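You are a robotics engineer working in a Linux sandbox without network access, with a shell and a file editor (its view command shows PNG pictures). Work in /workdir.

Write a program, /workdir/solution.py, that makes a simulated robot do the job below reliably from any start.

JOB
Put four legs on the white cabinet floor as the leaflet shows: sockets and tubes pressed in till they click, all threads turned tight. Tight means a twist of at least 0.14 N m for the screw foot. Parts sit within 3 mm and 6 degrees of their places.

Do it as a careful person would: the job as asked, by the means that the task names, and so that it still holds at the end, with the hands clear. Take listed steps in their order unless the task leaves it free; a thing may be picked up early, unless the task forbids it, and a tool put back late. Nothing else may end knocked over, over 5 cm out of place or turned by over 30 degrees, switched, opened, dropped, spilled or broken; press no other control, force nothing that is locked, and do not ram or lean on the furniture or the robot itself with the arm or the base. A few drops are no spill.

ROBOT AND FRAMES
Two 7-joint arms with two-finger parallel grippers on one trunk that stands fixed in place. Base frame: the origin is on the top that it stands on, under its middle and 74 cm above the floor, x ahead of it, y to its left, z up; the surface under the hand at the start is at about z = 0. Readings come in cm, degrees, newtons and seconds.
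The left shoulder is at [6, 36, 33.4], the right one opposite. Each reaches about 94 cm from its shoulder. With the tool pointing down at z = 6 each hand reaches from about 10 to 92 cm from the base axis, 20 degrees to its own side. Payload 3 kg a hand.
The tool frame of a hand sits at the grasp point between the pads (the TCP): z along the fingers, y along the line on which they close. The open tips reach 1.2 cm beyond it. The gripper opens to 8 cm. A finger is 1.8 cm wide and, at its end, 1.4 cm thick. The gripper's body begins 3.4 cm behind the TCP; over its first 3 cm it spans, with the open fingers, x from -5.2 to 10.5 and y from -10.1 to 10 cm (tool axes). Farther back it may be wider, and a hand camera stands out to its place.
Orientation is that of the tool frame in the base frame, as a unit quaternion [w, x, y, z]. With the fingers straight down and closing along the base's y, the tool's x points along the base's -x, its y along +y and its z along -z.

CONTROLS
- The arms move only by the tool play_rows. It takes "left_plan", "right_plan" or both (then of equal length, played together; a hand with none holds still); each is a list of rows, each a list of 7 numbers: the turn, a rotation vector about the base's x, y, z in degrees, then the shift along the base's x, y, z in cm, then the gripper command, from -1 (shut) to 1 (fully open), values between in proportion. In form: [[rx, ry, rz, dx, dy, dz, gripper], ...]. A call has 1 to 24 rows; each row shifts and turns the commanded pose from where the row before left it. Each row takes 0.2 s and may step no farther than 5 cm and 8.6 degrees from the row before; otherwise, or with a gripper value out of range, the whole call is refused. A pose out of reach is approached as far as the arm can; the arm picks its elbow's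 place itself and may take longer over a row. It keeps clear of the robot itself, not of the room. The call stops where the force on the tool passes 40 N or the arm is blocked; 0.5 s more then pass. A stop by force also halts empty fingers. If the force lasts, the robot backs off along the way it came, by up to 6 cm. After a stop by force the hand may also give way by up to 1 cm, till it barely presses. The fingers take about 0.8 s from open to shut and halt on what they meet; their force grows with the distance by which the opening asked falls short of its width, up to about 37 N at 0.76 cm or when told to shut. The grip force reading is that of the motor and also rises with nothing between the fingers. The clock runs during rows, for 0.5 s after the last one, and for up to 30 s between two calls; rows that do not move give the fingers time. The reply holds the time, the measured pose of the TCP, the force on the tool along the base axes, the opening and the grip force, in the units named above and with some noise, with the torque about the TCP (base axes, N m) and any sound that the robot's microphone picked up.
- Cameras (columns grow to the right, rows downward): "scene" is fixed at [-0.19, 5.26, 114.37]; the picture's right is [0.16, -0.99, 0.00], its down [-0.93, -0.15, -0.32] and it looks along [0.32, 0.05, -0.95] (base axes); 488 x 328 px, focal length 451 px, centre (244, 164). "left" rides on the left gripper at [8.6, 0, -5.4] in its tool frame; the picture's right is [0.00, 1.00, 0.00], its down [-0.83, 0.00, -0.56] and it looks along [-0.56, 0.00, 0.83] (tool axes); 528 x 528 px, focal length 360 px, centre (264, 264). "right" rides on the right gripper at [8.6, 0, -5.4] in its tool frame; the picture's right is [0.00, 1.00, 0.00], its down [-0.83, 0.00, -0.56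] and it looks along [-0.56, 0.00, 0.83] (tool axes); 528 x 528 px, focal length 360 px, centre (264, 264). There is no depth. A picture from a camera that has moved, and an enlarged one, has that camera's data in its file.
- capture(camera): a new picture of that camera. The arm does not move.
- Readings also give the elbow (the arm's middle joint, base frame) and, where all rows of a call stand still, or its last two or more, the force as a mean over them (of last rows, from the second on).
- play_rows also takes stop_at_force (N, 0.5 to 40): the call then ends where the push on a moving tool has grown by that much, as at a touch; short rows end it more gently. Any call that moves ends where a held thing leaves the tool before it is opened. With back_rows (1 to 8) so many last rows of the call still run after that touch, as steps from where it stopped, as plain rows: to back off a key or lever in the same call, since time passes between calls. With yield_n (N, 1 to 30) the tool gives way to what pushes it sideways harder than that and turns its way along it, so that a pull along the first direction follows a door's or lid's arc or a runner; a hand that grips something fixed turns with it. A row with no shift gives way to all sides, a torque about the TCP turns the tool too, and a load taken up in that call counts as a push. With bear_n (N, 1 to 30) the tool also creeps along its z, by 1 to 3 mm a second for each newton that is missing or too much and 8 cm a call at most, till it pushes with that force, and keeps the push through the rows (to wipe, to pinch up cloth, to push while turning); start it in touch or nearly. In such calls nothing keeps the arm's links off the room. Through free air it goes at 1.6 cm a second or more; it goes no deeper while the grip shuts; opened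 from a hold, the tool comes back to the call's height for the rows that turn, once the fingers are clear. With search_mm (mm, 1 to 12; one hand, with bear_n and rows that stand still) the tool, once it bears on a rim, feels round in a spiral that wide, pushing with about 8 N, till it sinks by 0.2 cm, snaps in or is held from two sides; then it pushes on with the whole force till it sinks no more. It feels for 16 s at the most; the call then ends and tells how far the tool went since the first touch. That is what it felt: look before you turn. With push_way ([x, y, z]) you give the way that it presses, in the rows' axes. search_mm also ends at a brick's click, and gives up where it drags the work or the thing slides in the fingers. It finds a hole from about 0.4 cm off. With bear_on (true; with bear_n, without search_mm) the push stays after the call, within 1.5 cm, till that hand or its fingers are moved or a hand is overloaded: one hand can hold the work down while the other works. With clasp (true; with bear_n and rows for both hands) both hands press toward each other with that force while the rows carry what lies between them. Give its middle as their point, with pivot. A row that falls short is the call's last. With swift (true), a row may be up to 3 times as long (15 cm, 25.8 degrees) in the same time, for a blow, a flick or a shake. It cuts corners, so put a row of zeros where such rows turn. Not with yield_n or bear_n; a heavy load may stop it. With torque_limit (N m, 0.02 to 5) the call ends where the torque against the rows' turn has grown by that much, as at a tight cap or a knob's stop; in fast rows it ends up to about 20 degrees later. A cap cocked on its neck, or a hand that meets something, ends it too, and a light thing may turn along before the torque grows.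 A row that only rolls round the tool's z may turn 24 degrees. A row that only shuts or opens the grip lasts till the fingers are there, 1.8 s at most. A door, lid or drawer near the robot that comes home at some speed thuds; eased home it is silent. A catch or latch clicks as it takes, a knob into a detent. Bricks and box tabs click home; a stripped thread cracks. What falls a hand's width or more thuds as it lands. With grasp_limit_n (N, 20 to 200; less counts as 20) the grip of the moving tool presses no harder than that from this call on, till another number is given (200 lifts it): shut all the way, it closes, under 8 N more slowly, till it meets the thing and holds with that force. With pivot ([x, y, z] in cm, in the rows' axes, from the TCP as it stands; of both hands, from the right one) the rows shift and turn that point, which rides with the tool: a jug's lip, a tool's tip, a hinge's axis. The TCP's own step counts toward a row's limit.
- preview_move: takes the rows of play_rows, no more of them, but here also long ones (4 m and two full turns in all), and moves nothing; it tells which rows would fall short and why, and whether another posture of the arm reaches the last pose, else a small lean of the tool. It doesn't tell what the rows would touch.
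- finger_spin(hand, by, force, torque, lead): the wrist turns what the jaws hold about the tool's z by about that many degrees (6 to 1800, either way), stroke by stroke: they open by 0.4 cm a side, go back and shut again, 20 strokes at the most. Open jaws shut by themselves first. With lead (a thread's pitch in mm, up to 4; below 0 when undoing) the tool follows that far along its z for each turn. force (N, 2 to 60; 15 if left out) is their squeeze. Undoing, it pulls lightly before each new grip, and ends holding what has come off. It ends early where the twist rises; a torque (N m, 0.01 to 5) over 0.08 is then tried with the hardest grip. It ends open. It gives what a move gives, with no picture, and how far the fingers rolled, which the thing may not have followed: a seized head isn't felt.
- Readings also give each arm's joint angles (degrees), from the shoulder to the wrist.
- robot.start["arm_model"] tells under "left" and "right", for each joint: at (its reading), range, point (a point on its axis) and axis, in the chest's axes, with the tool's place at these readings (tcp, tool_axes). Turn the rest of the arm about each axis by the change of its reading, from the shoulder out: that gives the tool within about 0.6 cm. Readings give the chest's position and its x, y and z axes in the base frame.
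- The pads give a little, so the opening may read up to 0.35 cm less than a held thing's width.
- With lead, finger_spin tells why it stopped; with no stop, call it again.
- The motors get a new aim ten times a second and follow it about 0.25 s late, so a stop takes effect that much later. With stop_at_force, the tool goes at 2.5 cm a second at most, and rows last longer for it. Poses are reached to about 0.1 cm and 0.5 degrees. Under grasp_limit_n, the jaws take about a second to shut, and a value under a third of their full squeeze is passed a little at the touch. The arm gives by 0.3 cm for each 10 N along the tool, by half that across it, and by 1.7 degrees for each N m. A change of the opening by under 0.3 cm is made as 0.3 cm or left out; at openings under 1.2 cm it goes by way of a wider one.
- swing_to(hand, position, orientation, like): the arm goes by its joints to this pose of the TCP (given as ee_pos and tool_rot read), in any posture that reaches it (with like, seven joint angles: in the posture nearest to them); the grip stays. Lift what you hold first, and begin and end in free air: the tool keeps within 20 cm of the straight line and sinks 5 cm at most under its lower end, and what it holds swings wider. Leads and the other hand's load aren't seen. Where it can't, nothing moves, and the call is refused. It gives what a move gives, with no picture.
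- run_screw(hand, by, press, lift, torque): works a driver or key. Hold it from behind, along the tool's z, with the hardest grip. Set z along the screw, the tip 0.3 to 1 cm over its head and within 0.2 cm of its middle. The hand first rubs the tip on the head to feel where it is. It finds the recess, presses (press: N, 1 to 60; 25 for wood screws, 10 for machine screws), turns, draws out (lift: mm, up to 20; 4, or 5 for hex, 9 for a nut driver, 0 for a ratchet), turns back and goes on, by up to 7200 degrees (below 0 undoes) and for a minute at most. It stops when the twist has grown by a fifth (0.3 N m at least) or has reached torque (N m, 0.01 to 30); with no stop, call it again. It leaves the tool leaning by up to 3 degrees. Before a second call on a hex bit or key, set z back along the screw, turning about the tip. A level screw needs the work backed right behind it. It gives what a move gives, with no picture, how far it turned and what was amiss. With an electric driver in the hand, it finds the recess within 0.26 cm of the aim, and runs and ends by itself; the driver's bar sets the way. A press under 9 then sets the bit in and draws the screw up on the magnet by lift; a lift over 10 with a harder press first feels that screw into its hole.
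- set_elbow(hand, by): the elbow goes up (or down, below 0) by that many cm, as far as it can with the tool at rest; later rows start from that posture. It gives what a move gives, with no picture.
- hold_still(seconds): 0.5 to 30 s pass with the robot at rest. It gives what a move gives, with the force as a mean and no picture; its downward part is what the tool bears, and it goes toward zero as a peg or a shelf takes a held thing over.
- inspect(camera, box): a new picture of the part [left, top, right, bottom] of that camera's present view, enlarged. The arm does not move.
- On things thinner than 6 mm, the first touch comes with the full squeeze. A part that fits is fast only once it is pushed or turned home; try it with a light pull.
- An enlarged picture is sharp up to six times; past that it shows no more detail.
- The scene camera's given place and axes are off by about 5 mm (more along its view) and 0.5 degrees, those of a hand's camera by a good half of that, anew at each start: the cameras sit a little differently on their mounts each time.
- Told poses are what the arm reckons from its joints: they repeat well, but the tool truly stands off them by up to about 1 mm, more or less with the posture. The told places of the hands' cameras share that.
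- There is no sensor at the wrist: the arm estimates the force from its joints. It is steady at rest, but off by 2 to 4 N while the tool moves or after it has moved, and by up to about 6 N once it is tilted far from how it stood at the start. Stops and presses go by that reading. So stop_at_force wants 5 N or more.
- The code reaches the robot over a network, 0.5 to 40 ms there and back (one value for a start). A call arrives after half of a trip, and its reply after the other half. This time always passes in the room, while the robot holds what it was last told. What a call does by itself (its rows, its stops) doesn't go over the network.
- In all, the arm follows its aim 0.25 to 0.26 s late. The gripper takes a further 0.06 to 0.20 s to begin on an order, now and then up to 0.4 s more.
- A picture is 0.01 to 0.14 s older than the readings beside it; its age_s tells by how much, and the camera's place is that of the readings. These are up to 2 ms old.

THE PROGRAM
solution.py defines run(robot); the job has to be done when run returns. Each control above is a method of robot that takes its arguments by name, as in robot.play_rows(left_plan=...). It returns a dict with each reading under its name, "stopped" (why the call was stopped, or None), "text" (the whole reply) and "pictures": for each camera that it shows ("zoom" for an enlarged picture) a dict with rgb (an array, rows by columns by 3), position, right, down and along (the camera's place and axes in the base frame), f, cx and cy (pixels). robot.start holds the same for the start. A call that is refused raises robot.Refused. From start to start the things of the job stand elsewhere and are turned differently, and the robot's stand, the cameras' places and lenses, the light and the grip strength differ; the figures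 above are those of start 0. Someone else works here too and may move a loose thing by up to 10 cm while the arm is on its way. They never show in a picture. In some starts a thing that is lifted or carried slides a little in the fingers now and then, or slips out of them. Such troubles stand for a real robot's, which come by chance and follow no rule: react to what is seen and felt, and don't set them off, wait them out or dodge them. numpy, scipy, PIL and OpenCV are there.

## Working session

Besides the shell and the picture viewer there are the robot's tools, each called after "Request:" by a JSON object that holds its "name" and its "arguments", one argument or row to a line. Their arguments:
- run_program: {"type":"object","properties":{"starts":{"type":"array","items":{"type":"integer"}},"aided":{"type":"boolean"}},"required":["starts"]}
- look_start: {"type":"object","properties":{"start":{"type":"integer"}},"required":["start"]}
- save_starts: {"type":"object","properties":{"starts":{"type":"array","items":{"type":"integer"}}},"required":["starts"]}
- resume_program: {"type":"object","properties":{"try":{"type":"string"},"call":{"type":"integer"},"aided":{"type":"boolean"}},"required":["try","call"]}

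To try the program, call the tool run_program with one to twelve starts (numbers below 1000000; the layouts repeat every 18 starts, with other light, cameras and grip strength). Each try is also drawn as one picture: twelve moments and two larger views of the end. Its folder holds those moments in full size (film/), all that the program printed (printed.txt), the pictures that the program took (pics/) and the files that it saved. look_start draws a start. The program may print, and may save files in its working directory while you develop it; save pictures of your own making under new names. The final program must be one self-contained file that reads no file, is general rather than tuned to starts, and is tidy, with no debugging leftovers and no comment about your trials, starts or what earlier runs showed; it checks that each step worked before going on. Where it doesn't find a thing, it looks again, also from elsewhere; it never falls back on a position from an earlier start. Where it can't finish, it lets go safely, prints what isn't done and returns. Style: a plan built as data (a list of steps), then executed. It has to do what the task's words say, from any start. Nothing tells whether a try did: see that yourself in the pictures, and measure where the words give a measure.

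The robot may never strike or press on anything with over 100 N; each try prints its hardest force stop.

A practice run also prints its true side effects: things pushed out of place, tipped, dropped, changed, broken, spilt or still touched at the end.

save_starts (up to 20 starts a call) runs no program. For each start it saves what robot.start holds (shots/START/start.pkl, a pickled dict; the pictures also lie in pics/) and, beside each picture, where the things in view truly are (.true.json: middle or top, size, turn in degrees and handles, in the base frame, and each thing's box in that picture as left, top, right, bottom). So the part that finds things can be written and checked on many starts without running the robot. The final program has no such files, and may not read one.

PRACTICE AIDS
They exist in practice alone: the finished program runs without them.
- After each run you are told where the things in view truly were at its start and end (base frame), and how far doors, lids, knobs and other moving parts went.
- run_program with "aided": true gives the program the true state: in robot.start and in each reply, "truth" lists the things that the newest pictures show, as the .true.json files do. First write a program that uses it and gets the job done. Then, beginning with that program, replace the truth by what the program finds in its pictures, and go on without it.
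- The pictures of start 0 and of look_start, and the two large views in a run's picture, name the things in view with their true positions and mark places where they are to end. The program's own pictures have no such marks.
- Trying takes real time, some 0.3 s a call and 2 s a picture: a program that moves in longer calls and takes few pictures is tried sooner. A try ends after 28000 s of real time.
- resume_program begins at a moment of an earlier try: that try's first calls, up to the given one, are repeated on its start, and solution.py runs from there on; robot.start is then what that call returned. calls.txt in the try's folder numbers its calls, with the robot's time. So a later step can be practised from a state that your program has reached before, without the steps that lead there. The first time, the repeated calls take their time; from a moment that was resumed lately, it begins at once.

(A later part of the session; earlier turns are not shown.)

```bash
cd /workdir && sed -n 900,1380p solution.py
```

```text
                and not self.blocked(point[None])[0])

    def blocked(self, points, solids=()):
        """Whether the robot or one of some solids stands before each point."""
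        centres, radii = self.links
        along = unit(points - self.eye) @ (centres - self.eye).T
        in_line = np.sum((centres - self.eye) ** 2, 1) - along ** 2 < radii ** 2
        nearer = (along > 0) & (along < length(points - self.eye)[:, None])
        return ((in_line & nearer).any(1)
                | hidden(points, self.eye, [*self.fingers, *self.bases, *solids]))

    def rate_pixels(self, floor, bench=TABLE, leaflet=()):
        """Rate each pixel: 1 on a part, -1 on what parts lie on, 0 where there is no telling.

        The parts are grey or black. Bench, board and holders are warm or green, though less
        so where sunlight bleaches them. On the white floor, a part is what is dark.
        """
        colours = cv2.GaussianBlur(self.rgb / np.float32(self.arm.white), (0, 0), 0.7)
        smooth = cv2.GaussianBlur(colours, (0, 0), 0.8)
        light = smooth.mean(2)
        red, green, blue = np.log(smooth + 0.045).transpose(2, 0, 1)
        warmth = red - blue + np.maximum(green - (red + blue) / 2, 0)
        rating = ((np.interp(light, [0.2, 0.55, 0.85, 1.1], [0.2, 0.11, 0, -0.04]) - warmth)
                  / np.interp(light, [0.2, 0.85], [0.1, 0.05]))
        level = (self.spots(floor[2, 3], 1) - floor[:3, 3]) @ floor[:3, :2]
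        on_floor = (np.abs(level) < FLOOR.half[:2]).all(2)
        rating[on_floor] = (0.68 - light[on_floor]) / 0.18
        spots = self.spots(0, 4)
        points = spots.reshape(-1, 3)
        unclear = (bench.distance(points) > 0.01) | self.blocked(points, leaflet)
        unclear = cv2.dilate(unclear.reshape(spots.shape[:2]).astype(np.float32), np.ones((3, 3)))
        telling = 1 - cv2.resize(unclear, rating.shape[::-1])
        rating = np.clip(rating, -1, 1).astype(np.float32) * telling
        # Light from the ground tints a part's hollows, so dark gaps in a part count as filled.
        gap = np.ones((int(1.5 * self.focal / self.eye[2]) * 2 + 1,) * 2)
        closed = cv2.morphologyEx(cv2.medianBlur(rating, 3), cv2.MORPH_CLOSE, gap)
        filling = np.where((light < 0.33) & (red - green < 0.12), closed * telling, rating)
        self.colours, self.rating, self.filling, self.telling = (
            np.round(LEVELS * np.minimum(image, 7)).astype(np.int16)
            for image in (colours, rating, filling, telling))

    def blue_at(self, pixels):
        """How bright some pixels are in blue, on a log scale, and whether they tell anything."""
        return np.log(sample(self.colours, pixels)[..., 2] + 0.05), sample(self.telling, pixels)


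def hidden(points, eye, solids):
    """Whether one of some solids stands between each point and an eye."""
    result = np.zeros(len(points), bool)
    if len(points):
        middle = points.mean(0)
        way, offsets = eye - middle, np.array([solid.pose[:3, 3] for solid in solids]) - middle
        aside = offsets - np.clip(offsets @ way / (way @ way), 0, 1)[:, None] * way
        gaps = length(aside) - length([solid.half for solid in solids])
        for index in np.flatnonzero(gaps < length(points - middle).max()):
            result |= solids[index].blocks(points, eye)
    return result


def sample(image, pixels):
    """The values of an image between its pixels; outside it they are 0."""
    flat = pixels.reshape(-1, 2).astype(np.float32)
    grid = np.resize(flat, (len(flat) // 1024 + 1, 1024, 2))
    values = cv2.remap(image, grid, None, cv2.INTER_LINEAR).astype(np.float32)
    values /= LEVELS if image.dtype == np.int16 else 1
    channels = image.shape[2:]
    return values.reshape(-1, *channels)[:len(flat)].reshape(pixels.shape[:-1] + channels)


def level_grid(xs, ys, height, spacing):
    return np.stack(np.meshgrid(np.arange(*xs, spacing), np.arange(*ys, spacing), [height],
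                                indexing='ij'), -1)[:, :, 0]


# --------------------------------------------------------------------------------------------
# Finding the floor, and how the cameras sit on the hands
# --------------------------------------------------------------------------------------------

def find_floor(view):
    """The floor's pose from the pattern of dark holes in a white face, or None."""
    grid = level_grid(*view.eye[:2, None] + [-40, 40], FLOOR_HEIGHT, 0.2)
    flat = sample(view.rgb, view.project(grid))[..., 2]
    around = cv2.morphologyEx(flat, cv2.MORPH_CLOSE, np.ones((9, 9)))
    dark = (flat < 0.6 * around) & (around > 0.5 * np.percentile(flat, 90))
    _, _, stats, middles = cv2.connectedComponentsWithStats(dark.astype(np.uint8))
    round_enough = (stats[:, 2:4].max(1) <= 7) & (stats[:, 4] >= 7)
    spots = grid[0, 0] + 0.2 * np.pad(middles[round_enough, ::-1], ((0, 0), (0, 1)))
    best, most = None, 5
    for first, second in zip(*np.nonzero(np.abs(cdist(spots, spots) - 23) < 0.7)):
        across = spots[second] - spots[first]
        rotation = frame_from(np.cross(across, UP), across)
        for hole in HOLES[HOLES[:, 1] < 0] if rotation[0, 0] > 0 else ():
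            floor = pose(spots[first] - rotation @ hole, rotation)
            count = np.sum(cdist(place_points(floor, HOLES), spots).min(1) < 0.6)
            if count > most:
                best, most = floor, count
    return best


def find_holes(view, floor, reach):
    """Those holes that a view shows plainly near where they are expected, and their pixels."""
    patch = level_grid(*[(-0.7 - reach, 0.71 + reach)] * 2, 0, 0.05)
    holes, pixels = [], []
    for hole in HOLES:
        grid = place_points(floor, hole + patch)
        flat = sample(view.rgb, view.project(grid))[..., 2]
        white = np.percentile(flat, 65) + 1
        darkness = np.clip((0.8 - flat / white) / 0.3, 0, 1)
        _, labels, stats, _ = cv2.connectedComponentsWithStats((darkness > 0).astype(np.uint8))
        for label, (left, top, width, height, area) in enumerate(stats):
            inside = 0 < left < len(flat) - width and 0 < top < len(flat) - height
            size = area * 0.05 ** 2 / (np.pi * HOLE_RADIUS ** 2)
            if label and inside and 0.7 < size < 1.9 and abs(width - height) < 4 and white > 60:
                weights = darkness * (labels == label)
                holes.append(hole)
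                pixels.append(view.project(np.tensordot(weights, grid, 2) / weights.sum()))
                break
    return np.reshape(holes, (-1, 3)), np.reshape(pixels, (-1, 2))


def calibrate(views, floor):
    """Fit the floor's pose and the cameras' errors to the holes; give the pose and the misfit."""
    arms = list(dict.fromkeys(view.arm for view in views))
    doubt = np.tile([0.3] * 3 + [np.radians(0.35)] * 3, len(arms))

    def misfit(values):
        for arm, six in zip(arms, values[3:].reshape(-1, 6)):
            arm.camera_error = nudge(six)
        fitted = floor @ nudge(np.array([*values[:2], 0, 0, 0, values[2]]))
        return fitted, np.concatenate([(view.project(place_points(fitted, holes)) - pixels).ravel()
                                       for view, (holes, pixels) in zip(views, seen)])

    def weighed(values):
        return np.append(misfit(values)[1] / 0.6, values[3:] / doubt)

    for reach in (0.9, 0.4):
        seen = [find_holes(view, floor, reach) for view in views]
        floor, errors = misfit(least_squares(weighed, np.zeros(3 + len(doubt)), loss='soft_l1').x)
    return floor, errors


def white_of(views, floor):
    """The colour that the floor's face has in some views."""
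    points = place_points(floor, level_grid((-12, 12.1), (-15, 15.1), 0, 3).reshape(-1, 3))
    colours = np.concatenate([sample(view.rgb, view.project(points))[~view.blocked(points)]
                              for view in views])
    return np.median(colours[colours.min(1) > 0], axis=0)


# --------------------------------------------------------------------------------------------
# Finding the leaflet and the edges of the bench
# --------------------------------------------------------------------------------------------

def find_leaflet(views, floor):
    """The leaflet's solids, from where the border of its near side stands out brightest."""
    sheet = LEAFLET.solids[0]
    foot = np.array([(0, y, -1) for y in np.linspace(-0.9, 0.9, 10)])
    ends = np.array([(0, y, z) for y in (-1, 1) for z in np.linspace(-0.9, 0, 6)])
    border = place_points(sheet.pose, np.concatenate([foot, ends]) * sheet.half)
    outward = np.concatenate([np.tile(-X, (len(foot), 1)), ends * Y])
    best = floor @ pose((BOARD.high[0] + 16, 0, -FLOOR_HEIGHT))
    for step, counts in ((1.5, (5, 16, 8)), (0.4, (4, 4, 4))):
        x, y, yaw = combine(*[np.arange(-count, count + 1) * step for count in counts])
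        tried = best @ pose(np.stack([x, y, 0 * x], 1), turn(UP, 2 * yaw))
        lines = place_points(tried[:, None], np.array([border - step * outward,
                                                       border + step * outward]))
        score = 0
        for view in views:
            blue, telling = view.blue_at(view.project(lines))
            rise = np.clip(blue[:, 0] - blue[:, 1], -0.5, 1)
            score = score + np.sum(rise * (telling > 0.5).all(1), axis=1)
        best = tried[np.argmax(score)]
    return [solid.moved(best) for solid in LEAFLET.solids]


def find_bench(views, floor):
    """The bench top: it ends where, beyond the board, its warm colour first gives way.

    Shade blurs that change, so each edge is put at the sharpest rise in blue close by.
    """
    grid = level_grid((-80, 80), (-80, 80), -FLOOR_HEIGHT, 0.5)
    places, totals, spans = grid[:, 0, 0], 0, []
    for view in views:
        pixels = view.project(place_points(floor, grid))
        blue, telling = view.blue_at(pixels)
        totals = totals + np.dstack([sample(view.rating, pixels), blue * telling, telling])
    for axis in (0, 1):
        along = np.abs(places) < BOARD.half[1 - axis] + 8
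        rating, blue, count = np.compress(along, totals, 1 - axis).sum(1 - axis).T
        broad, sharp = (np.convolve(values / (count + 10), np.repeat([1, 0, -1], [n, 1, n]), 'same')
                        for values, n in ((rating, 5), (rating / 2 + blue, 2)))
        for way, board_end in ((-1, BOARD.low[axis]), (1, BOARD.high[axis])):
            rise = way * broad * (way * (places - board_end) > 3)
            rough = places[rise >= 0.6 * rise.max()][::way][0]
            spans.append(places[np.argmax(way * sharp * (np.abs(places - rough) < 5))])
    return box(spans[:2], spans[2:], (-50, -FLOOR_HEIGHT)).moved(floor)


# --------------------------------------------------------------------------------------------
# Finding the parts
# --------------------------------------------------------------------------------------------

VOXEL = 0.5
LOOSE_DOUBT = np.array([1.0, 1.0, 1.0, 0.25, 0.25, 0.25])   # cm and radians


def visible_edges(kind, eye):
    """Points on the edges that an eye can see, each with its edge's direction and its outside."""
    found = []
    for points, normals in kind.edges:
        facing = np.sum((eye - points) * normals, axis=2)
        for level, way in ((-1, 1), (0, -1))[:len(points)]:
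            end_on = way * (eye[2] - points[level, 0, 2]) > 0
            seen = end_on | (facing[level] > 0) & (len(points) > 1)
            ring, out = points[level, seen], normals[level, seen]
            found.append((ring, np.cross(UP, out), out + way * UP))
        grazed = facing[0] * np.roll(facing[0], -1) < 0
        for first in np.flatnonzero(grazed) if len(points) > 2 else ():
            pair = [first, (first + 1) % facing.shape[1]]
            shares = np.abs(facing[0, pair[::-1]]) / np.abs(facing[0, pair]).sum()
            line, out = shares @ points[1:-1, pair], shares @ normals[1:-1, pair]
            found.append((line, np.tile(UP, (len(line), 1)), out))
    points, along, outside = (np.concatenate(column) for column in zip(*found))
    seen = ~hidden(points, eye, kind.solids + kind.ribs)
    if kind.bore and eye[2] > (top := kind.mouths[0][1]):
        at_top = points + (eye - points) * (top - points[:, 2:]) / (eye[2] - points[:, 2:])
        seen |= length([points[:, :2], at_top[:, :2]]).max(0) < kind.bore + 0.01
    return points[seen], along[seen], outside[seen]


class Outline:
    """The edges of a part as one view should show them."""

    def __init__(self, part, view, occluders):
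        self.view = view
        eye = (view.eye - part.middle) @ part.pose[:3, :3]
        points, along, outside = visible_edges(part.kind, eye)
        across = unit(np.cross(along, points - eye))
        across *= np.sign(np.sum(across * outside, 1, keepdims=True))
        placed = place_points(part.pose, points)
        pixels = view.project(placed)
        seen = (np.all((pixels > 3) & (pixels < np.array(view.rgb.shape[1::-1]) - 4), axis=1)
                & ~view.blocked(placed, occluders))
        self.points, self.across = points[seen], across[seen]
        self.lengths = EDGE_SPACING * length(np.cross(along, unit(points - eye)))[seen]
        beyond = eye + 2 * (self.points + 0.15 * self.across - eye)
        self.outer = ~hidden(beyond, eye, part.kind.solids)
        self.dark = self.outer & part.kind.dark
        self.scale = view.focal / length(eye)       # pixels to a cm

    def match(self, where, reach):
        """Seek each edge across its direction.

        The answer holds the normal of the plane through the eye and the edge that was found,
        how plain that edge is, how far off it lies, and whether it parts a part from ground.
        """
        view, points = self.view, place_points(where, self.points)
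        across = self.across @ where[:3, :3].T
        pixels = view.project(points)
        ways = unit(view.project(points + 0.05 * across) - pixels)
        pixel = max(1.0, self.scale / 25)
        count = int(np.ceil(2 * max(reach * self.scale / pixel, 1.5))) + 1
        offsets = pixel / 2 * np.arange(-count - 3, count + 4)
        lines = pixels[:, None] + offsets[:, None] * ways[:, None]
        colours, rating = sample(view.colours, lines), sample(view.rating, lines)
        contrast = (length(colours[:, 4:-2] - colours[:, 2:-4])
                    / np.sqrt(colours[:, 3:-3].mean(2) + 0.03))
        parting = np.clip((rating[:, :-6] - rating[:, 6:]) / 2, 0, 1) * self.dark[:, None]
        strength = (np.minimum(contrast, 0.3) + 0.3 * contrast) * (0.3 + parting) + 0.08 * parting
        offsets = offsets[3:-3]
        peaks = (strength[:, 1:-1] >= strength[:, :-2]) & (strength[:, 1:-1] > strength[:, 2:])
        liked = peaks * strength[:, 1:-1] * np.exp(-(offsets[1:-1] / offsets[-1]) ** 2)
        best, rows = np.argmax(liked, axis=1) + 1, np.arange(len(points))
        before, top, after = (strength[rows, best + step] for step in (-1, 0, 1))
        lean = np.clip((after - before) / (2 * top - before - after + 1e-6), -1, 1)
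        found = offsets[best] + pixel / 4 * lean
        edge = pixels + found[:, None] * ways
        planes = unit(np.cross(view.rays(edge), view.rays(edge + ways[:, ::-1] * [1, -1])))
        plain = np.clip(top / 0.1 - 0.15, 0, 1) * peaks[rows, best - 1]
        return planes, plain * np.where(self.outer, 1, 0.5), found / self.scale, parting[rows, best]


def fit(part, views, occluders, doubt=LOOSE_DOUBT, axes=np.eye(3), reaches=(0.8, 0.4, 0.2),
        by_colour=1.0):
    """The pose that lays a part's edges on those in the views, and how well it does (0 to 1).

    The doubt tells how far the present pose may be off, along and about the given axes. A round
    part keeps its turn about its own axis. The colour of the ground counts by the given share.
    """
    fitted, change = Part(part.kind, part.pose), np.zeros(6)
    occluders = [solid for solid in occluders if solid.distance(part.middle) < 14]
    for reach in reaches:
        outlines = [Outline(fitted, view, occluders) for view in views]
        outlines = [outline for outline in outlines if len(outline.points) > 10]
        if not outlines:
            return part.pose, 0.0
        for _ in range(3):
            spin = np.append(np.zeros(3), 1000 * part.kind.round * fitted.pose[:3, 2] @ axes)
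            rows, gaps = [np.diag(1 / doubt), [spin]], [change / doubt, [0]]
            for outline in outlines:
                planes, plain, off, _ = outline.match(fitted.pose, reach)
                points = place_points(fitted.pose, outline.points)
                noise = np.hypot(1 / outline.scale, 0.04)
                weights = np.sqrt(plain / 4 / (1 + (off / max(noise, reach / 3)) ** 2)) / noise
                levers = np.cross(points - fitted.middle, planes)
                rows.append(weights[:, None] * np.concatenate([planes @ axes, levers @ axes], 1))
                gaps.append(weights * np.sum(planes * (points - outline.view.eye), 1))
            step = -np.linalg.lstsq(np.concatenate(rows), np.concatenate(gaps))[0]
            change += step
            turned = Rotation.from_rotvec(axes @ step[3:]).as_matrix() @ fitted.pose[:3, :3]
            fitted.pose = pose(fitted.middle + axes @ step[:3], turned)
    return fitted.pose, agreement(fitted.pose, outlines, by_colour)


def best_fits(kind, views, occluders, starts, doubt, reaches, axes=np.eye(3)):
    """Fits by edges alone from each of some starts, the best first."""
    fits = [fit(Part(kind, start), views, occluders, doubt, axes, reaches, by_colour=0)
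            for start in starts]
    return sorted(fits, key=lambda found: -found[1])


def agreement(where, outlines, by_colour):
    """The share of a part's outer edge that the views bear out, with a bonus for inner edges."""
    support = total = 0
    for outline in outlines:
        _, plain, off, parting = outline.match(where, 0.2)
        pixels = outline.view.project(place_points(where, outline.points - 0.3 * outline.across))
        telling, inside = (sample(image, pixels) * by_colour
                           for image in (outline.view.telling, outline.view.filling))
        found = plain * np.exp(-(off / np.hypot(1.3 / outline.scale, 0.08)) ** 2)
        unclear = outline.outer * (by_colour - telling)
        weights = outline.scale * outline.lengths * (1 - 0.7 * unclear)
        outer = found * (1 - 0.6 * telling * (1 - parting)) + np.minimum(inside, 0) / 2
        support += weights @ np.where(outline.outer, outer, found - 0.06)
        total += weights @ outline.outer
    return support / (total + 30)


def unrest(part, furniture):
    """How far a part is from lying on something: afloat, or sunk into the bench or the board."""
    bulk = np.concatenate([solid.rims(1.0) for solid in part.kind.solids[:2]])
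    afloat = clearance([TABLE, *furniture], place_points(part.pose, part.kind.points)).min()
    sunk = -clearance([TABLE, *furniture[:2]], place_points(part.pose, bulk)).min()
    return max(afloat, sunk)


def grounded(part):
    """A part's pose, put right down on the bench or the board if it all but lies there.

    On the board the holders may bear it up a little, as they do with an upright part.
    """
    lowest = place_points(part.pose, part.kind.points)[:, 2].min()
    for level, doubt in ((0, 0.7), (BOARD_HEIGHT, 0.25 if tilt_of(part.pose) > 10 else 0)):
        if abs(lowest - level) < doubt:
            return shifted(part.pose, (level - lowest) * UP)
    return part.pose


def resting_rotations(kind, tilt):
    """The ways in which a part may be turned while it lies at some tilt, flat or propped up."""
    yaws = turn(UP, np.arange(0.0, 360, 15))
    if tilt % 180 == 0:
        return yaws[:1 if kind.round else 12] @ turn(X, tilt)
    spins = [0.0] if kind.round or tilt > 45 else [0.0, 60.0, 120.0]
    return (yaws[:, None] @ turn(X, tilt) @ turn(UP, spins)).reshape(-1, 3, 3)


def footprint(kind, rotation):
    """Voxels that a part fills, as many beside it that it leaves free, and its middle's height."""
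    solids = [solid.moved(pose(rotation=rotation)) for solid in kind.solids]
    lowest = (kind.points @ rotation[2]).min()
    steps = np.array(list(itertools.product(range(-11, 12), range(-11, 12), range(1, 17))))
    gaps = clearance(solids, steps * VOXEL + lowest * UP, reach=2).reshape(23, 23, 16)
    nearest, level = gaps.min(2).ravel(), gaps.argmin(2).ravel()
    columns = steps.reshape(-1, 16, 3)[np.arange(len(level)), level]
    filled = steps[np.abs(gaps.ravel() + 0.1) < 0.22]
    free = columns[np.abs(nearest - 0.75) < 0.25]
    return [rows[np.linspace(0, len(rows) - 1, 48).astype(int)] for rows in (filled, free)], -lowest


@functools.cache
def footprints(kind):
    """For each way of resting: its tilt, rotation, voxels, and the height of the part's middle."""
    rows = [(tilt, rotation, *footprint(kind, rotation))
            for tilt in kind.rests for rotation in resting_rotations(kind, tilt)]
    return [np.array(column) for column in zip(*rows)]


def carve(views, grid):
    """How surely each voxel is filled (-1 to 1): what two views look past is empty.

    Where many views tell, the most doubtful one is left out, for glare may mislead it.
    """
    lowest = np.ones((3,) + grid.shape[:-1], np.float32)
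    count = np.zeros(grid.shape[:-1], np.float32)
    for view in views:
        pixels = view.project(grid)
        telling = sample(view.telling, pixels)
        rating = sample(view.filling, pixels) + 1 - telling
        lowest = np.minimum(lowest, [rating, *np.maximum(rating, lowest[:2])])
        count += telling
    surely = np.select([count > 4.5, count > 2.5], [lowest[1:].mean(0), lowest[:2].mean(0)],
                       lowest[0])
    return np.minimum(surely, np.clip(count - 0.9, -0.3, 1))


def guesses(views, xs, ys):
    """Rough poses of parts that would fill what the views leave uncarved, the likeliest first."""
    rim = np.array([-11, 11]) * VOXEL
    plan = level_grid(xs + rim, ys + rim, 0, VOXEL).astype(np.float32)
    grid = plan[:, :, None] + (np.arange(24)[:, None] * VOXEL * UP).astype(np.float32)
    filled = np.concatenate([carve(views, slab) for slab in np.array_split(grid, 16)])
    solid_enough = cv2.blur(filled, (3, 3))[..., 2:14].max(2) > 0.3
    seeds = np.argwhere(solid_enough[11:-11, 11:-11]) + 11
    levels = np.round(np.array([0, BOARD_HEIGHT, FLOOR_HEIGHT]) / VOXEL).astype(int)
    seeds = np.array([(*seed, level) for seed in seeds for level in levels], int).reshape(-1, 3)
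    strides = np.array(filled.strides) // filled.itemsize
    places, starts, found = grid[tuple(seeds.T)], (seeds @ strides)[:, None, None], []
    for kind in KINDS if len(seeds) else ():
        tilts, rotations, voxels, heights = footprints(kind)
        scores = np.array([filled.ravel()[starts + shape @ strides].mean(2) @ [0.6, -0.4]
                           for shape in voxels])
        while (best := scores.max()) > 0.35:
            near = length((places - places[np.argmax(scores.max(0))])[:, :2]) < 3
            for tilt in np.repeat(kind.rests, 2):
                running = scores * np.outer(tilts == tilt, near)
                shape, seed = np.unravel_index(np.argmax(running), scores.shape)
                if tilts[shape] == tilt and near[seed] and scores[shape, seed] > best - 0.35:
                    where = pose(places[seed] + heights[shape] * UP, rotations[shape])
                    found.append(Part(kind, where, quality=scores[shape, seed]))
                scores[np.ix_((tilts == tilt) & alike(kind, rotations, rotations[shape]), near)] = 0
            scores[:, near] = 0
    return unbeaten(found, by=0.35, within=3.5)


def unbeaten(parts, by, within):
    """Those of some rival guesses that have no far better one close by."""
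    return [part for part in parts if not any(
        other.quality > part.quality + by and length(other.middle - part.middle) < within
        for other in parts)]


def alike(kind, rotations, other, within=33):
    """Whether a part looks much the same when turned in these ways as in another."""
    long_side = angle_between(rotations[..., 0], other[:, 0])
    return ((angle_between(rotations[..., 2], other[:, 2]) < within)
            & (kind.round | (np.minimum(long_side, 180 - long_side) < within)))


def overlap(part, other):
    """Whether two parts claim the same room, other than by standing one in the other."""
    apart = np.abs(part.middle - other.middle)
    if apart.max() > 10 or other.fitted and apart[:2].max() < 0.7 and apart[2] > 3:
        return False
    return any(clearance(two.solids(), place_points(one.pose, one.kind.points * 0.6)).min() < 0
               for one, two in ((part, other), (other, part)))


def find_parts(views, xs, ys, furniture, known=(), expected=()):
    """The parts that the views show within a rectangle, apart from some that are known."""
    occluders = furniture + [solid for part in known for solid in part.solids()]

    def refine(part, **options):
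        showing = sorted((view for view in views if view.shows(part.middle)),
                         key=lambda view: length(view.eye - part.middle))
        part.pose, quality = fit(part, showing[:4], occluders, **options)
        part.quality = quality - 0.3 * max(0, unrest(part, occluders) - 0.3)

    rough = guesses(views, xs, ys) + [Part(part.kind, part.pose) for part in expected]
    rough = [part for part in rough if all(length(part.middle - one.middle) >= 2 for one in known)]
    for part in rough:
        refine(part, reaches=(0.8,))
    rough = unbeaten(rough, by=0.3, within=3)
    for part in rough:
        refine(part, reaches=(0.5, 0.25))
    found = []
    for part in sorted(rough, key=lambda part: -part.quality):
        if part.quality > 0.25 and not any(overlap(part, other) for other in [*found, *known]):
            found.append(part)
    return found
```

```bash
cd /workdir && sed -n 1380,1830p solution.py
```

```text
# --------------------------------------------------------------------------------------------
# Choosing how to take a part and how to put it down
# --------------------------------------------------------------------------------------------

STAND_OFF = 7.0     # the hand comes and goes along its fingers from this far
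LIFT = 7.0
SHOVE = 7.0
LET_GO = 1.6        # how much wider than a part the fingers open to let it go
LEAST_ROOM, AMPLE_ROOM = 0.15, 0.8
SPINS = np.arange(0.0, 360, 15)


@dataclass
class Grasp:
    """One way for an arm to take a part."""
    arm: Arm
    part: Part
    tool: np.ndarray        # the tool's pose in the part's frame as the fingers shut
    hold: np.ndarray        # the part's pose in the tool frame once they have shut
    width: float
    opening: float
    posture: np.ndarray     # the joints at the stand-off
    cost: float
    fitting: bool           # the part can go straight to its place; else it is laid down anew
    stroke: np.ndarray = None   # if the fingers are shut, the shift by which they shove the part


def backed_off(tools, distance):
    return shifted(tools, -distance * tools[..., :3, 2])


def hand_room(solids, tools, openings):
    """Room round the fingers at each tool pose; the palm is to keep further off than they."""
    room, openings = np.zeros(len(tools)), np.broadcast_to(openings, len(tools))
    for batch in np.array_split(np.arange(len(tools)), len(tools) // 2000 + 1):
        fingers = place_points(tools[batch], finger_points(openings[batch]))
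        room[batch] = clearance(solids, fingers, reach=2).min(-1)
        free = batch[room[batch] > 0]
        palm = clearance(solids, place_points(tools[free], PALM), reach=3).min(-1)
        room[free] = np.minimum(room[free], palm / 1.5 - 0.2)
    return room


def slant_cost(directions):
    return (angle_between(directions, -UP) / 55) ** 2


def approach_cost(solids, tools, openings):
    """A cost for coming in to each tool pose at a slant or through a tight gap."""
    openings, room = np.broadcast_to(openings, len(tools)), np.full(len(tools), AMPLE_ROOM)
    for back, spare in ((0, 0), (1.2, 0), (2.6, 0), (4.5, 0), (STAND_OFF, 0.7)):
        free = room > LEAST_ROOM
        gaps = hand_room(solids, backed_off(tools[free], back), openings[free])
        room[free] = np.minimum(room[free], gaps - spare)
    cost = 6 * (AMPLE_ROOM - room) ** 2 + slant_cost(tools[:, :3, 2])
    return np.where(room > LEAST_ROOM, cost, np.inf)


def repeat_cost(space, tools):
    """A cost for tool poses that have been tried in vain before."""
    return sum(3 * (np.linalg.norm((tools - miss)[:, :3] * [4, 0, 4, 1], axis=(1, 2)) < 2.5)
               for miss in space.misses)


@functools.cache
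def grips_on(kind):
    """Tool poses in a part's frame that put the pads on either side of its axis, or on its ends.

    With each come the hold that it gives, its width and cost, and a number that it shares
    with the grips that give the same hold. Where there is no room to reach well past the axis,
    the ends of the pads will do.
    """
    found = []
    for (width, x, z, cost), (short, extra), pitch in itertools.product(
            kind.grips, ((0, 0), (0.5, 1.5), (0.9, 5)), np.arange(-165.0, 181, 15)):
        if short and not 40 < abs(pitch) < 140:
            continue
        rotations = tool_rotation(SPINS, pitch)
        tools = pose((x, 0, z) - (PAD_MIDDLE + short) * rotations[..., 2], rotations)
        first = len(found)
        for tool in tools[hand_room(kind.solids + kind.ribs, tools, width + 0.3) > 0.1]:
            hold = np.linalg.inv(tools[0] if kind.round else tool)
            found.append((tool, hold, width, cost + extra, first if kind.round else len(found)))
    for (width, z, radius), roll in itertools.product(kind.pinches, (90.0, -90.0)):
        rotations = tool_rotation(SPINS, 0.0, roll)
        tools = pose(z * UP - (PAD_MIDDLE + radius) * rotations[..., 2], rotations)
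        for tool in tools[hand_room(kind.solids + kind.ribs, tools, width + 0.3) > 0.1]:
            found.append((tool, np.linalg.inv(tool), width, 3, len(found)))
    return [np.array(column) for column in zip(*found)]


def spun_level(part):
    """A round part's pose, turned about its own axis till its y lies level."""
    axis = part.pose[:3, 2]
    return pose(part.middle, frame_from(axis, X if abs(axis[2]) > 0.98 else UP)[:, [1, 2, 0]])


def homes(space, kind, leg):
    """The poses in which a part sits right in a leg."""
    return space.floor @ pose(leg + kind.seat * UP, turn(UP, SPINS if kind.round else [0.0, 180.0]))


def open_spots(space, arm, part):
    """A few level spots with room round them, well in from the bench's edges, and their costs."""
    board = space.furniture[1]
    spots = level_grid((15, 80), (-70, 70), -3, 3).reshape(-1, 3)
    from_edge, inland = board.distance(spots), -space.bench.distance(spots - 20 * UP)
    spots[:, 2] = np.where(from_edge < 0, BOARD_HEIGHT, 0)
    others = [solid for solid in space.obstacles(but=part) if solid not in (TABLE, board)]
    room = clearance(others, spots + UP, reach=12)
    reach = length((spots - arm.chain.shoulder)[:, :2])
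    costs = (np.abs(reach - 52) / 15 + (12 - room) / 4 + np.maximum(0, 8 - from_edge) / 8
             + length(spots - part.middle) / 80 + space.random.random(len(spots)) / 3)
    costs[(np.abs(from_edge) < 4.5) | (room < 5.5) | (inland < 10)] = np.inf
    chosen = []
    while len(chosen) < 3 and np.isfinite(costs.min()):
        chosen.append((spots[np.argmin(costs)], costs.min()))
        costs[length(spots - chosen[-1][0]) < 8] = np.inf
    return chosen


def resting_places(space, arm, part):
    """Poses for laying a part down in the open, and their costs.

    It is best laid as nearly upright as may be, with room for a hand beyond its top. Once it
    lies in the open, laying it down no more upright than it was gains little.
    """
    kind, poses, costs = part.kind, [], []
    for (spot, cost), tilt in itertools.product(open_spots(space, arm, part), kind.rests):
        in_vain = 8 * part.layings * (tilt > tilt_of(part.pose) - 15)
        for yaw, way in itertools.product(SPINS[::2], (1, -1) if tilt % 180 else (1,)):
            rotation = turn(UP, yaw) @ turn(Y if kind.round else X, way * tilt)
            poses.append(pose(spot - (kind.points @ rotation[2]).min() * UP, rotation))
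            costs.append(cost + tilt / 30 + in_vain)
    poses = np.reshape(poses, (-1, 4, 4))
    beyond = poses[:, :3, 3] + 14 * (poses[:, :3, 2] + UP)
    return poses, costs + (12 - clearance(space.obstacles(but=part), beyond, reach=12)) / 4


def plan_release(space, arm, part, hold, width, targets, costs=0.0):
    """The best way to bring a held part down onto one of some poses and to draw back from it.

    The answer is the cost, that pose, and the joints for waiting above it; or None.
    """
    tools = targets @ np.linalg.inv(hold)
    steep = tools[:, 2, 2] < 0.1
    costs = np.broadcast_to(costs, len(tools))[steep]
    targets, tools, solids = targets[steep], tools[steep], space.obstacles(but=part)
    costs = costs + approach_cost(solids, tools, width + LET_GO)
    above = shifted(tools, (part.kind.entry + 3.5) * UP)
    free = np.isfinite(costs)
    free[free] = hand_room(solids, above[free], width) > 1
    found = space.best_posture(arm, above[free], costs[free],
                               [tools[free], backed_off(tools[free], STAND_OFF)])
    return found and (found[0], targets[free][found[1]], found[2][0])


def release_estimate(kind, holds, targets, costs):
    """For each hold, about what it costs to put the part down with the palm above the ground."""
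    costs = np.broadcast_to(costs, len(targets))
    order = np.argsort(costs)
    order = order[np.unique(np.round(targets[order, 2, :3], 2) + 0.0, axis=0, return_index=True)[1]]
    tools = pose(rotation=targets[order, None, :3, :3]) @ np.linalg.inv(holds)
    ground = (targets[order, 2, :3] @ kind.points.T).min(1)
    heights = (tools[..., 2, :3] @ PALM[::2].T).min(-1) + tools[..., 2, 3] - ground[:, None]
    total = slant_cost(tools[..., :3, 2]) + costs[order, None]
    return total.min(0, where=(heights > 0.5) & (tools[..., 2, 2] < 0.1), initial=np.inf)


def plan_grasp(space, arm, part, targets, target_costs=0.0, skews=(0,), fitting=True):
    """The best grasp by which an arm can take a part and bring it to one of some poses, or None.

    A skewed grasp meets a lying tube askew and lets the fingers turn it square as they shut.
    For fitting, the fingers have to be clear of the end that goes in.
    """
    if part.kind.round:
        part.pose = spun_level(part)
    grips, holds, widths, costs, rows = grips_on(part.kind)
    onward = release_estimate(part.kind, holds, targets, target_costs)
    usable = np.isfinite(onward) & (grips[:, :3, 2] @ part.pose[2, :3] < -0.2)
    if fitting:
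        usable &= (widths == part.kind.grips[0][0]) & (costs < 5)
    which, skew, spare = combine(np.flatnonzero(usable), skews, [2.2, 1.0])
    tools, angle = part.pose @ grips[which], np.radians(np.abs(skew))
    tools[:, :3, :3] = turn(UP, skew) @ tools[:, :3, :3]
    openings = np.minimum((widths[which] + 1.8 * np.sin(angle)) / np.cos(angle) + spare, 8)
    total = (costs[which] + onward[which] + np.abs(skew) / 10
             + approach_cost(space.obstacles(), tools, openings) + repeat_cost(space, tools))
    free = np.isfinite(total)
    lifted = shifted(tools[free], LIFT / 2 * UP)
    room = hand_room(space.obstacles(but=part), lifted, widths[which[free]])
    total[free] += np.where(room > 0.3, 0, np.inf)
    best, tried = None, 0
    while tried < (4 if best else 24) and np.isfinite(total).any():
        tried += 1
        free = np.argsort(total)[:min(120, np.isfinite(total).sum())]
        found = space.best_posture(arm, backed_off(tools[free], STAND_OFF), total[free],
                                   [tools[free], shifted(tools[free], LIFT * UP)])
        if not found:
            total[free] = np.inf
            continue
        index = free[found[1]]
        grip = which[index]
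        total[rows[which] == rows[grip]] = np.inf
        release = plan_release(space, arm, part, holds[grip], widths[grip], targets, target_costs)
        cost = found[0] - onward[grip] + release[0] if release else np.inf
        if cost < (best.cost if best else np.inf):
            best = Grasp(arm, part, np.linalg.inv(part.pose) @ tools[index], holds[grip],
                         widths[grip], openings[index], found[2][0], cost, fitting)
    return best


def ways_into_the_open(space, part):
    """Level directions in which a part can slide to more room, their costs, and the ground's z."""
    points = place_points(part.pose, np.concatenate(
        [part.kind.points * [1, 1, share] for share in (1, 0.3, -0.3)]))
    ground, ways = points[:, 2].min(), turn(UP, SPINS) @ X
    others = [solid for solid in space.obstacles(but=part) if solid.high[2] > ground + 0.5]
    strokes = ways * np.linspace(0, SHOVE, 8)[:, None, None]
    gaps = clearance(others, points + strokes[:, :, None]).min(2)
    ends = part.middle + strokes[[0, -1]]
    before, after = clearance(others, ends, reach=5) + clearance(others, ends + 10 * UP, reach=14)
    rolls_off = np.maximum(0, 5 + space.bench.distance(part.middle + 25 * ways - 20 * UP))
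    good = (gaps.min(0) > np.minimum(gaps[0], 0) - 0.15) & (after > before)
    return ways[good], (14 - after / 2 + rolls_off / 2)[good], ground


def plan_shove(space, arm, part):
    """The best way for an arm to push a part into the open with its fingers shut, or None."""
    ways, costs, ground = ways_into_the_open(space, part)
    if not len(ways):
        return None
    which, aside, height, yaw, pitch = combine(
        np.argsort(costs)[:10], (-2.5, 0, 2.5), (1.7, 2.6, 3.4), SPINS[::2], (-20.0, 0, 25, 45, 60))
    ways, tips = ways[which], finger_points(0.0)[::2]
    tools = pose(part.middle * [1, 1, 0] + aside[:, None] * np.cross(UP, ways) - 9 * ways
                 + (ground + height)[:, None] * UP, tool_rotation(yaw, pitch))
    for _ in range(6):
        gaps = clearance(part.solids(), place_points(tools, tips)).min(1)
        tools = shifted(tools, (gaps[:, None] - 0.4) * ways)
    meets = clearance(part.solids(), place_points(shifted(tools, 2 * ways), tips)).min(1) < -0.35
    tools, strokes = tools[meets], SHOVE * ways[meets]
    total = ((costs[which] + np.abs(aside) / 2)[meets]
             + approach_cost(space.obstacles(), tools, 0.0) + repeat_cost(space, tools))
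    for share in (0.15, 0.35, 0.65, 1):
        free = np.isfinite(total)
        under_way = shifted(tools, share * strokes)[free]
        total[free] += approach_cost(space.obstacles(but=part), under_way, 0.0) / 4
    free = np.argsort(total)[:min(400, np.isfinite(total).sum())]
    tools, strokes, ends = tools[free], strokes[free], shifted(tools, strokes)[free]
    found = space.best_posture(arm, backed_off(tools, STAND_OFF), total[free],
                               [tools, ends, backed_off(ends, STAND_OFF)])
    return found and Grasp(arm, part, np.linalg.inv(part.pose) @ tools[found[1]], None, 0.0, 0.0,
                           found[2][0], found[0], False, strokes[found[1]])


# --------------------------------------------------------------------------------------------
# Looking
# --------------------------------------------------------------------------------------------

# Eyes and what they look at, from the middle of the floor, for the left half of the bench.
SURVEY = np.array([[(18, 10, 47), (20, 12, -3)], [(16, 28, 47), (20, 44, -3)],
                   [(22, 38, 47), (28, 48, -3)], [(0, 26, 42), (2, 34, -3)],
                   [(-10, 28, 47), (-14, 44, -3)], [(-10, 10, 47), (-14, 12, -3)]], float)
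# Eyes near the floor with the hand rolled this way and that: they tell how a camera sits.
SIGHTINGS = [((-4, 0, 26), (60, 90, 120)), ((-4, 0, 26), (240, 270, 300)),
             ((-12, 8, 24), (0, 30, 150, 180, 210, 330))]
LOOKOUTS = np.array([(36, 10, 50), (40, -8, 52), (32, 26, 52), (54, 10, 52), (28, 0, 56)], float)
ROUND_ABOUT = np.concatenate([np.zeros((1, 3)), np.eye(3), -np.eye(3)])
CLOSE_RANGE = 24.0
# Doubts of a load's pose, along and about its axis, the jaws' line and the line across both.
HELD_DOUBT = np.array([0.1, 0.1, 0.1, 0.1, 0.02, 0.012])
SLID_DOUBT = np.array([0.4, 0.1, 0.4, 0.15, 0.08, 0.012])
FLOOR_DOUBT = np.array([2.0, 2.0, 0.5, 0.04, 0.04, 0.05])
STANDING_DOUBT = np.array([0.15, 0.15, 0.6, 0.04, 0.04, 0.04])
BORNE_OUT = 0.3             # the least quality of a fit that is trusted


def take_view(space, arm):
    arm.call('hold_still', seconds=0.5)
    view = View(arm.robot.capture(camera=arm.name)['pictures'][arm.name], arm, space.other(arm))
    if arm.white is not None:
        view.rate_pixels(space.floor, space.bench, space.leaflet)
    return view


def view_from(space, arm, eye, target, **options):
    """A list with a view from about some place; it is empty if the arm cannot reach there."""
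    eyes, costs = eye + 4 * ROUND_ABOUT, 1.5 * ROUND_ABOUT.any(1)
    return [take_view(space, arm)] if space.aim_camera(arm, eyes, target, costs, **options) else []


def sweep(space, arm, spread=0.0):
    """Views of the arm's half of the bench, up to some cm off the usual ones, and of the floor."""
    views, middle, side = [], space.floor[:3, 3], [1, arm.chain.side, 1]
    for eye, target in place_points(space.floor, SURVEY * side):
        views += view_from(space, arm, eye + space.random.uniform(-spread, spread, 3), target)
    for eye, rolls in SIGHTINGS:
        eye = middle + np.multiply(eye, side)
        views += view_from(space, arm, eye, middle, rolls=np.array(rolls, float))
    return views


def seek_floor(space, arm):
    for eye in LOOKOUTS:
        for view in view_from(space, arm, eye, eye * [1, 1, 0]):
            floor = find_floor(view)
            if floor is not None:
                return floor
    raise Setback('the cabinet floor was not found')


def take_bearings(space):
    """Find the floor, the leaflet, the bench and the parts, and how the cameras sit."""
    left = space.arms[0]
    centres, radii = left.bulk(left.joints)
    space.screen = screen_at(max(left.chain.shoulder[1] + 20, (centres[:, 1] + radii).max() + 2))
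    space.furniture = [box((12, 100), (-90, 90), (0, 28))]      # whatever may stand there
    for arm in space.arms:
        arm.move(shifted(arm.tool, max(0, 42 - arm.tool[2, 3]) * UP))
    space.floor = seek_floor(space, left)
    space.furniture = [box(xs, (-90, 90), (-9, top)).moved(space.floor)
                       for xs, top in (((-22, 70), 9), ((BOARD.high[0], 70), 25))]
    views = [view for arm in space.arms for view in sweep(space, arm)]
    space.floor, errors = calibrate(views, space.floor)
    if len(errors) < 60 or np.median(np.abs(errors)) > 1:
        raise Setback('the holes of the cabinet floor were not seen well enough')
    for arm in space.arms:
        arm.white = white_of([view for view in views if view.arm is arm], space.floor)
    rate(views, space)
    space.leaflet = find_leaflet(views, space.floor)
    rate(views, space)
    space.bench = find_bench(views, space.floor)
    rate(views, space)
    space.screen = screen_at(space.bench.high[1] + 5.5)
    place_floor(space, space.floor)
    if not take_stock(space, views):
        survey(space)


def rate(views, space):
    for view in views:
        view.rate_pixels(space.floor, space.bench, space.leaflet)


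def place_floor(space, floor):
    """Take the floor to lie in some pose, with what is fitted to it; the board stays level."""
    for part in space.fitted():
        part.pose = floor @ np.linalg.inv(space.floor) @ part.pose
    level = pose((*floor[:2, 3], FLOOR_HEIGHT), frame_from(UP, floor[:3, 0])[:, [1, 2, 0]])
    board = [solid.moved(level) for solid in (BOARD, *HOLDERS, *BRACKETS)]
    space.floor, space.furniture = floor, [FLOOR.moved(floor), *board, *space.leaflet]


def assembly(space):
    """The floor's face with its holes and with what is fitted to it, as one shape."""
    face = box(*np.outer(FLOOR.half[:2], (-1, 1)), (-0.01, 0))
    holes = [cylinder(HOLE_RADIUS, (-0.01, 0), x, y) for x, y, _ in HOLES]
    legs = [solid.moved(pose((part.middle - space.floor[:3, 3]) @ space.floor[:3, :3]))
            for part in space.fitted() for solid in part.kind.solids[:2]]
    return Kind('floor', [face, *holes, *legs], round=False, dark=False)


def follow_floor(space, views):
    """Keep track of the floor, for a part that binds in it may have lifted or dragged it."""
    showing = [view for view in views if view.shows(space.floor[:3, 3])]
    occluders = [solid for part in space.loose() for solid in part.solids()]
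    fits = functools.partial(best_fits, assembly(space), showing, occluders, doubt=FLOOR_DOUBT)
    starts = shifted(space.floor, level_grid((-4, 5), (-4, 5), 0, 2).reshape(-1, 3))
    for reaches, count in (((1.2,), 6), ((1.2, 0.6), 3), ((0.6, 0.3), 2)):
        starts = [start for start, _ in fits(starts, reaches=reaches)[:count]]
    floor, quality = fits([space.floor, *starts], reaches=(0.3, 0.2))[0]
    moved = length(place_points(floor - space.floor, HOLES)).max()
    if quality > BORNE_OUT + 0.2 and moved > 0.4:
        place_floor(space, floor)
        rate(views, space)


def note_parts(space, views):
    """Replace what is known of the loose parts by what some views of the bench show.

    The answer tells whether the whole kit is accounted for.
    """
    fitted = space.fitted()
    xs, ys, _ = np.transpose([space.bench.low, space.bench.high])
    space.parts = fitted + find_parts(views, xs, ys, space.furniture, fitted, space.loose())
    return all(sum(part.kind is kind for part in space.parts) >= len(LEGS) for kind in KINDS)


def take_stock(space, views):
    """Note the parts; if the kit does not add up, look closely at the least certain ones too."""
    if note_parts(space, views):
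        return True
    doubtful = sorted((part for part in space.loose() if part.quality < 2 * BORNE_OUT),
                      key=lambda part: part.quality)
    for part in doubtful[:2]:
        with contextlib.suppress(Setback):
            views = views + look_closely(space, space.arm_by(part.middle), part)
    return bool(doubtful) and note_parts(space, views)


def survey(space):
    """Look over the whole bench anew, and again from elsewhere while a part is missing."""
    for spread in (3, 7, 9):
        arms = sorted(space.arms, key=lambda arm: -np.abs(arm.joints - PARKED).max())
        views = [view for arm in arms for view in sweep(space, arm, spread)]
        follow_floor(space, views)
        if take_stock(space, views):
            break


def views_round(space, arm, part, elevations):
    """Close views of a part from ever new sides, looking down at one of some angles."""
    around = turn(UP, np.arange(0.0, 360, 30))
    sides = (around[:, None] @ turn(Y, -np.array(elevations, float)) @ X).reshape(-1, 3)
    lines = part.middle + sides[:, None] * np.linspace(4, CLOSE_RANGE, 11)[:, None]
    costs = 3 * (3 - clearance(space.obstacles(but=part), lines, reach=3).min(1))
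    while space.aim_camera(arm, lines[:, -1], part.middle, costs):
        view = take_view(space, arm)
        yield view
        costs = costs + np.maximum(0, 45 - angle_between(sides, view.eye - part.middle)) / 4
    raise Setback(f'the {part.kind.name} lies where it cannot be looked at')


def look_closely(space, arm, part):
    """Two views of a part from different sides."""
    return list(itertools.islice(views_round(space, arm, part, (52, 70)), 2))


def is_gone(space, part, view):
    """Whether a view shows bare ground where a part is thought to lie."""
    core = place_points(part.pose, part.kind.points / 2)
    filling = sample(view.filling, view.project(core)) * ~view.blocked(core, space.things(but=part))
    return filling.mean() < -0.5


def recognise(space, part, views):
    """Correct what is known of a part and its neighbours by close views.

    The answer tells whether the part lies much as was thought.
    """
    near = [one for one in space.loose() if length(one.middle - part.middle) < 17]
    for one in near:
        if is_gone(space, one, views[-1]):
            raise Setback(f'a {one.kind.name} no longer lies where it was seen')
    others = [one for one in space.parts if one is not part]
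    found = find_parts(views, *part.middle[:2, None] + [-3, 3], space.furniture, others, [part])
    seen = next((one for one in found if length(one.middle - part.middle) < 4), None)
    if not seen or BORNE_OUT > fit(seen, views[-1:], space.things(but=part), reaches=(0.4, 0.2),
```

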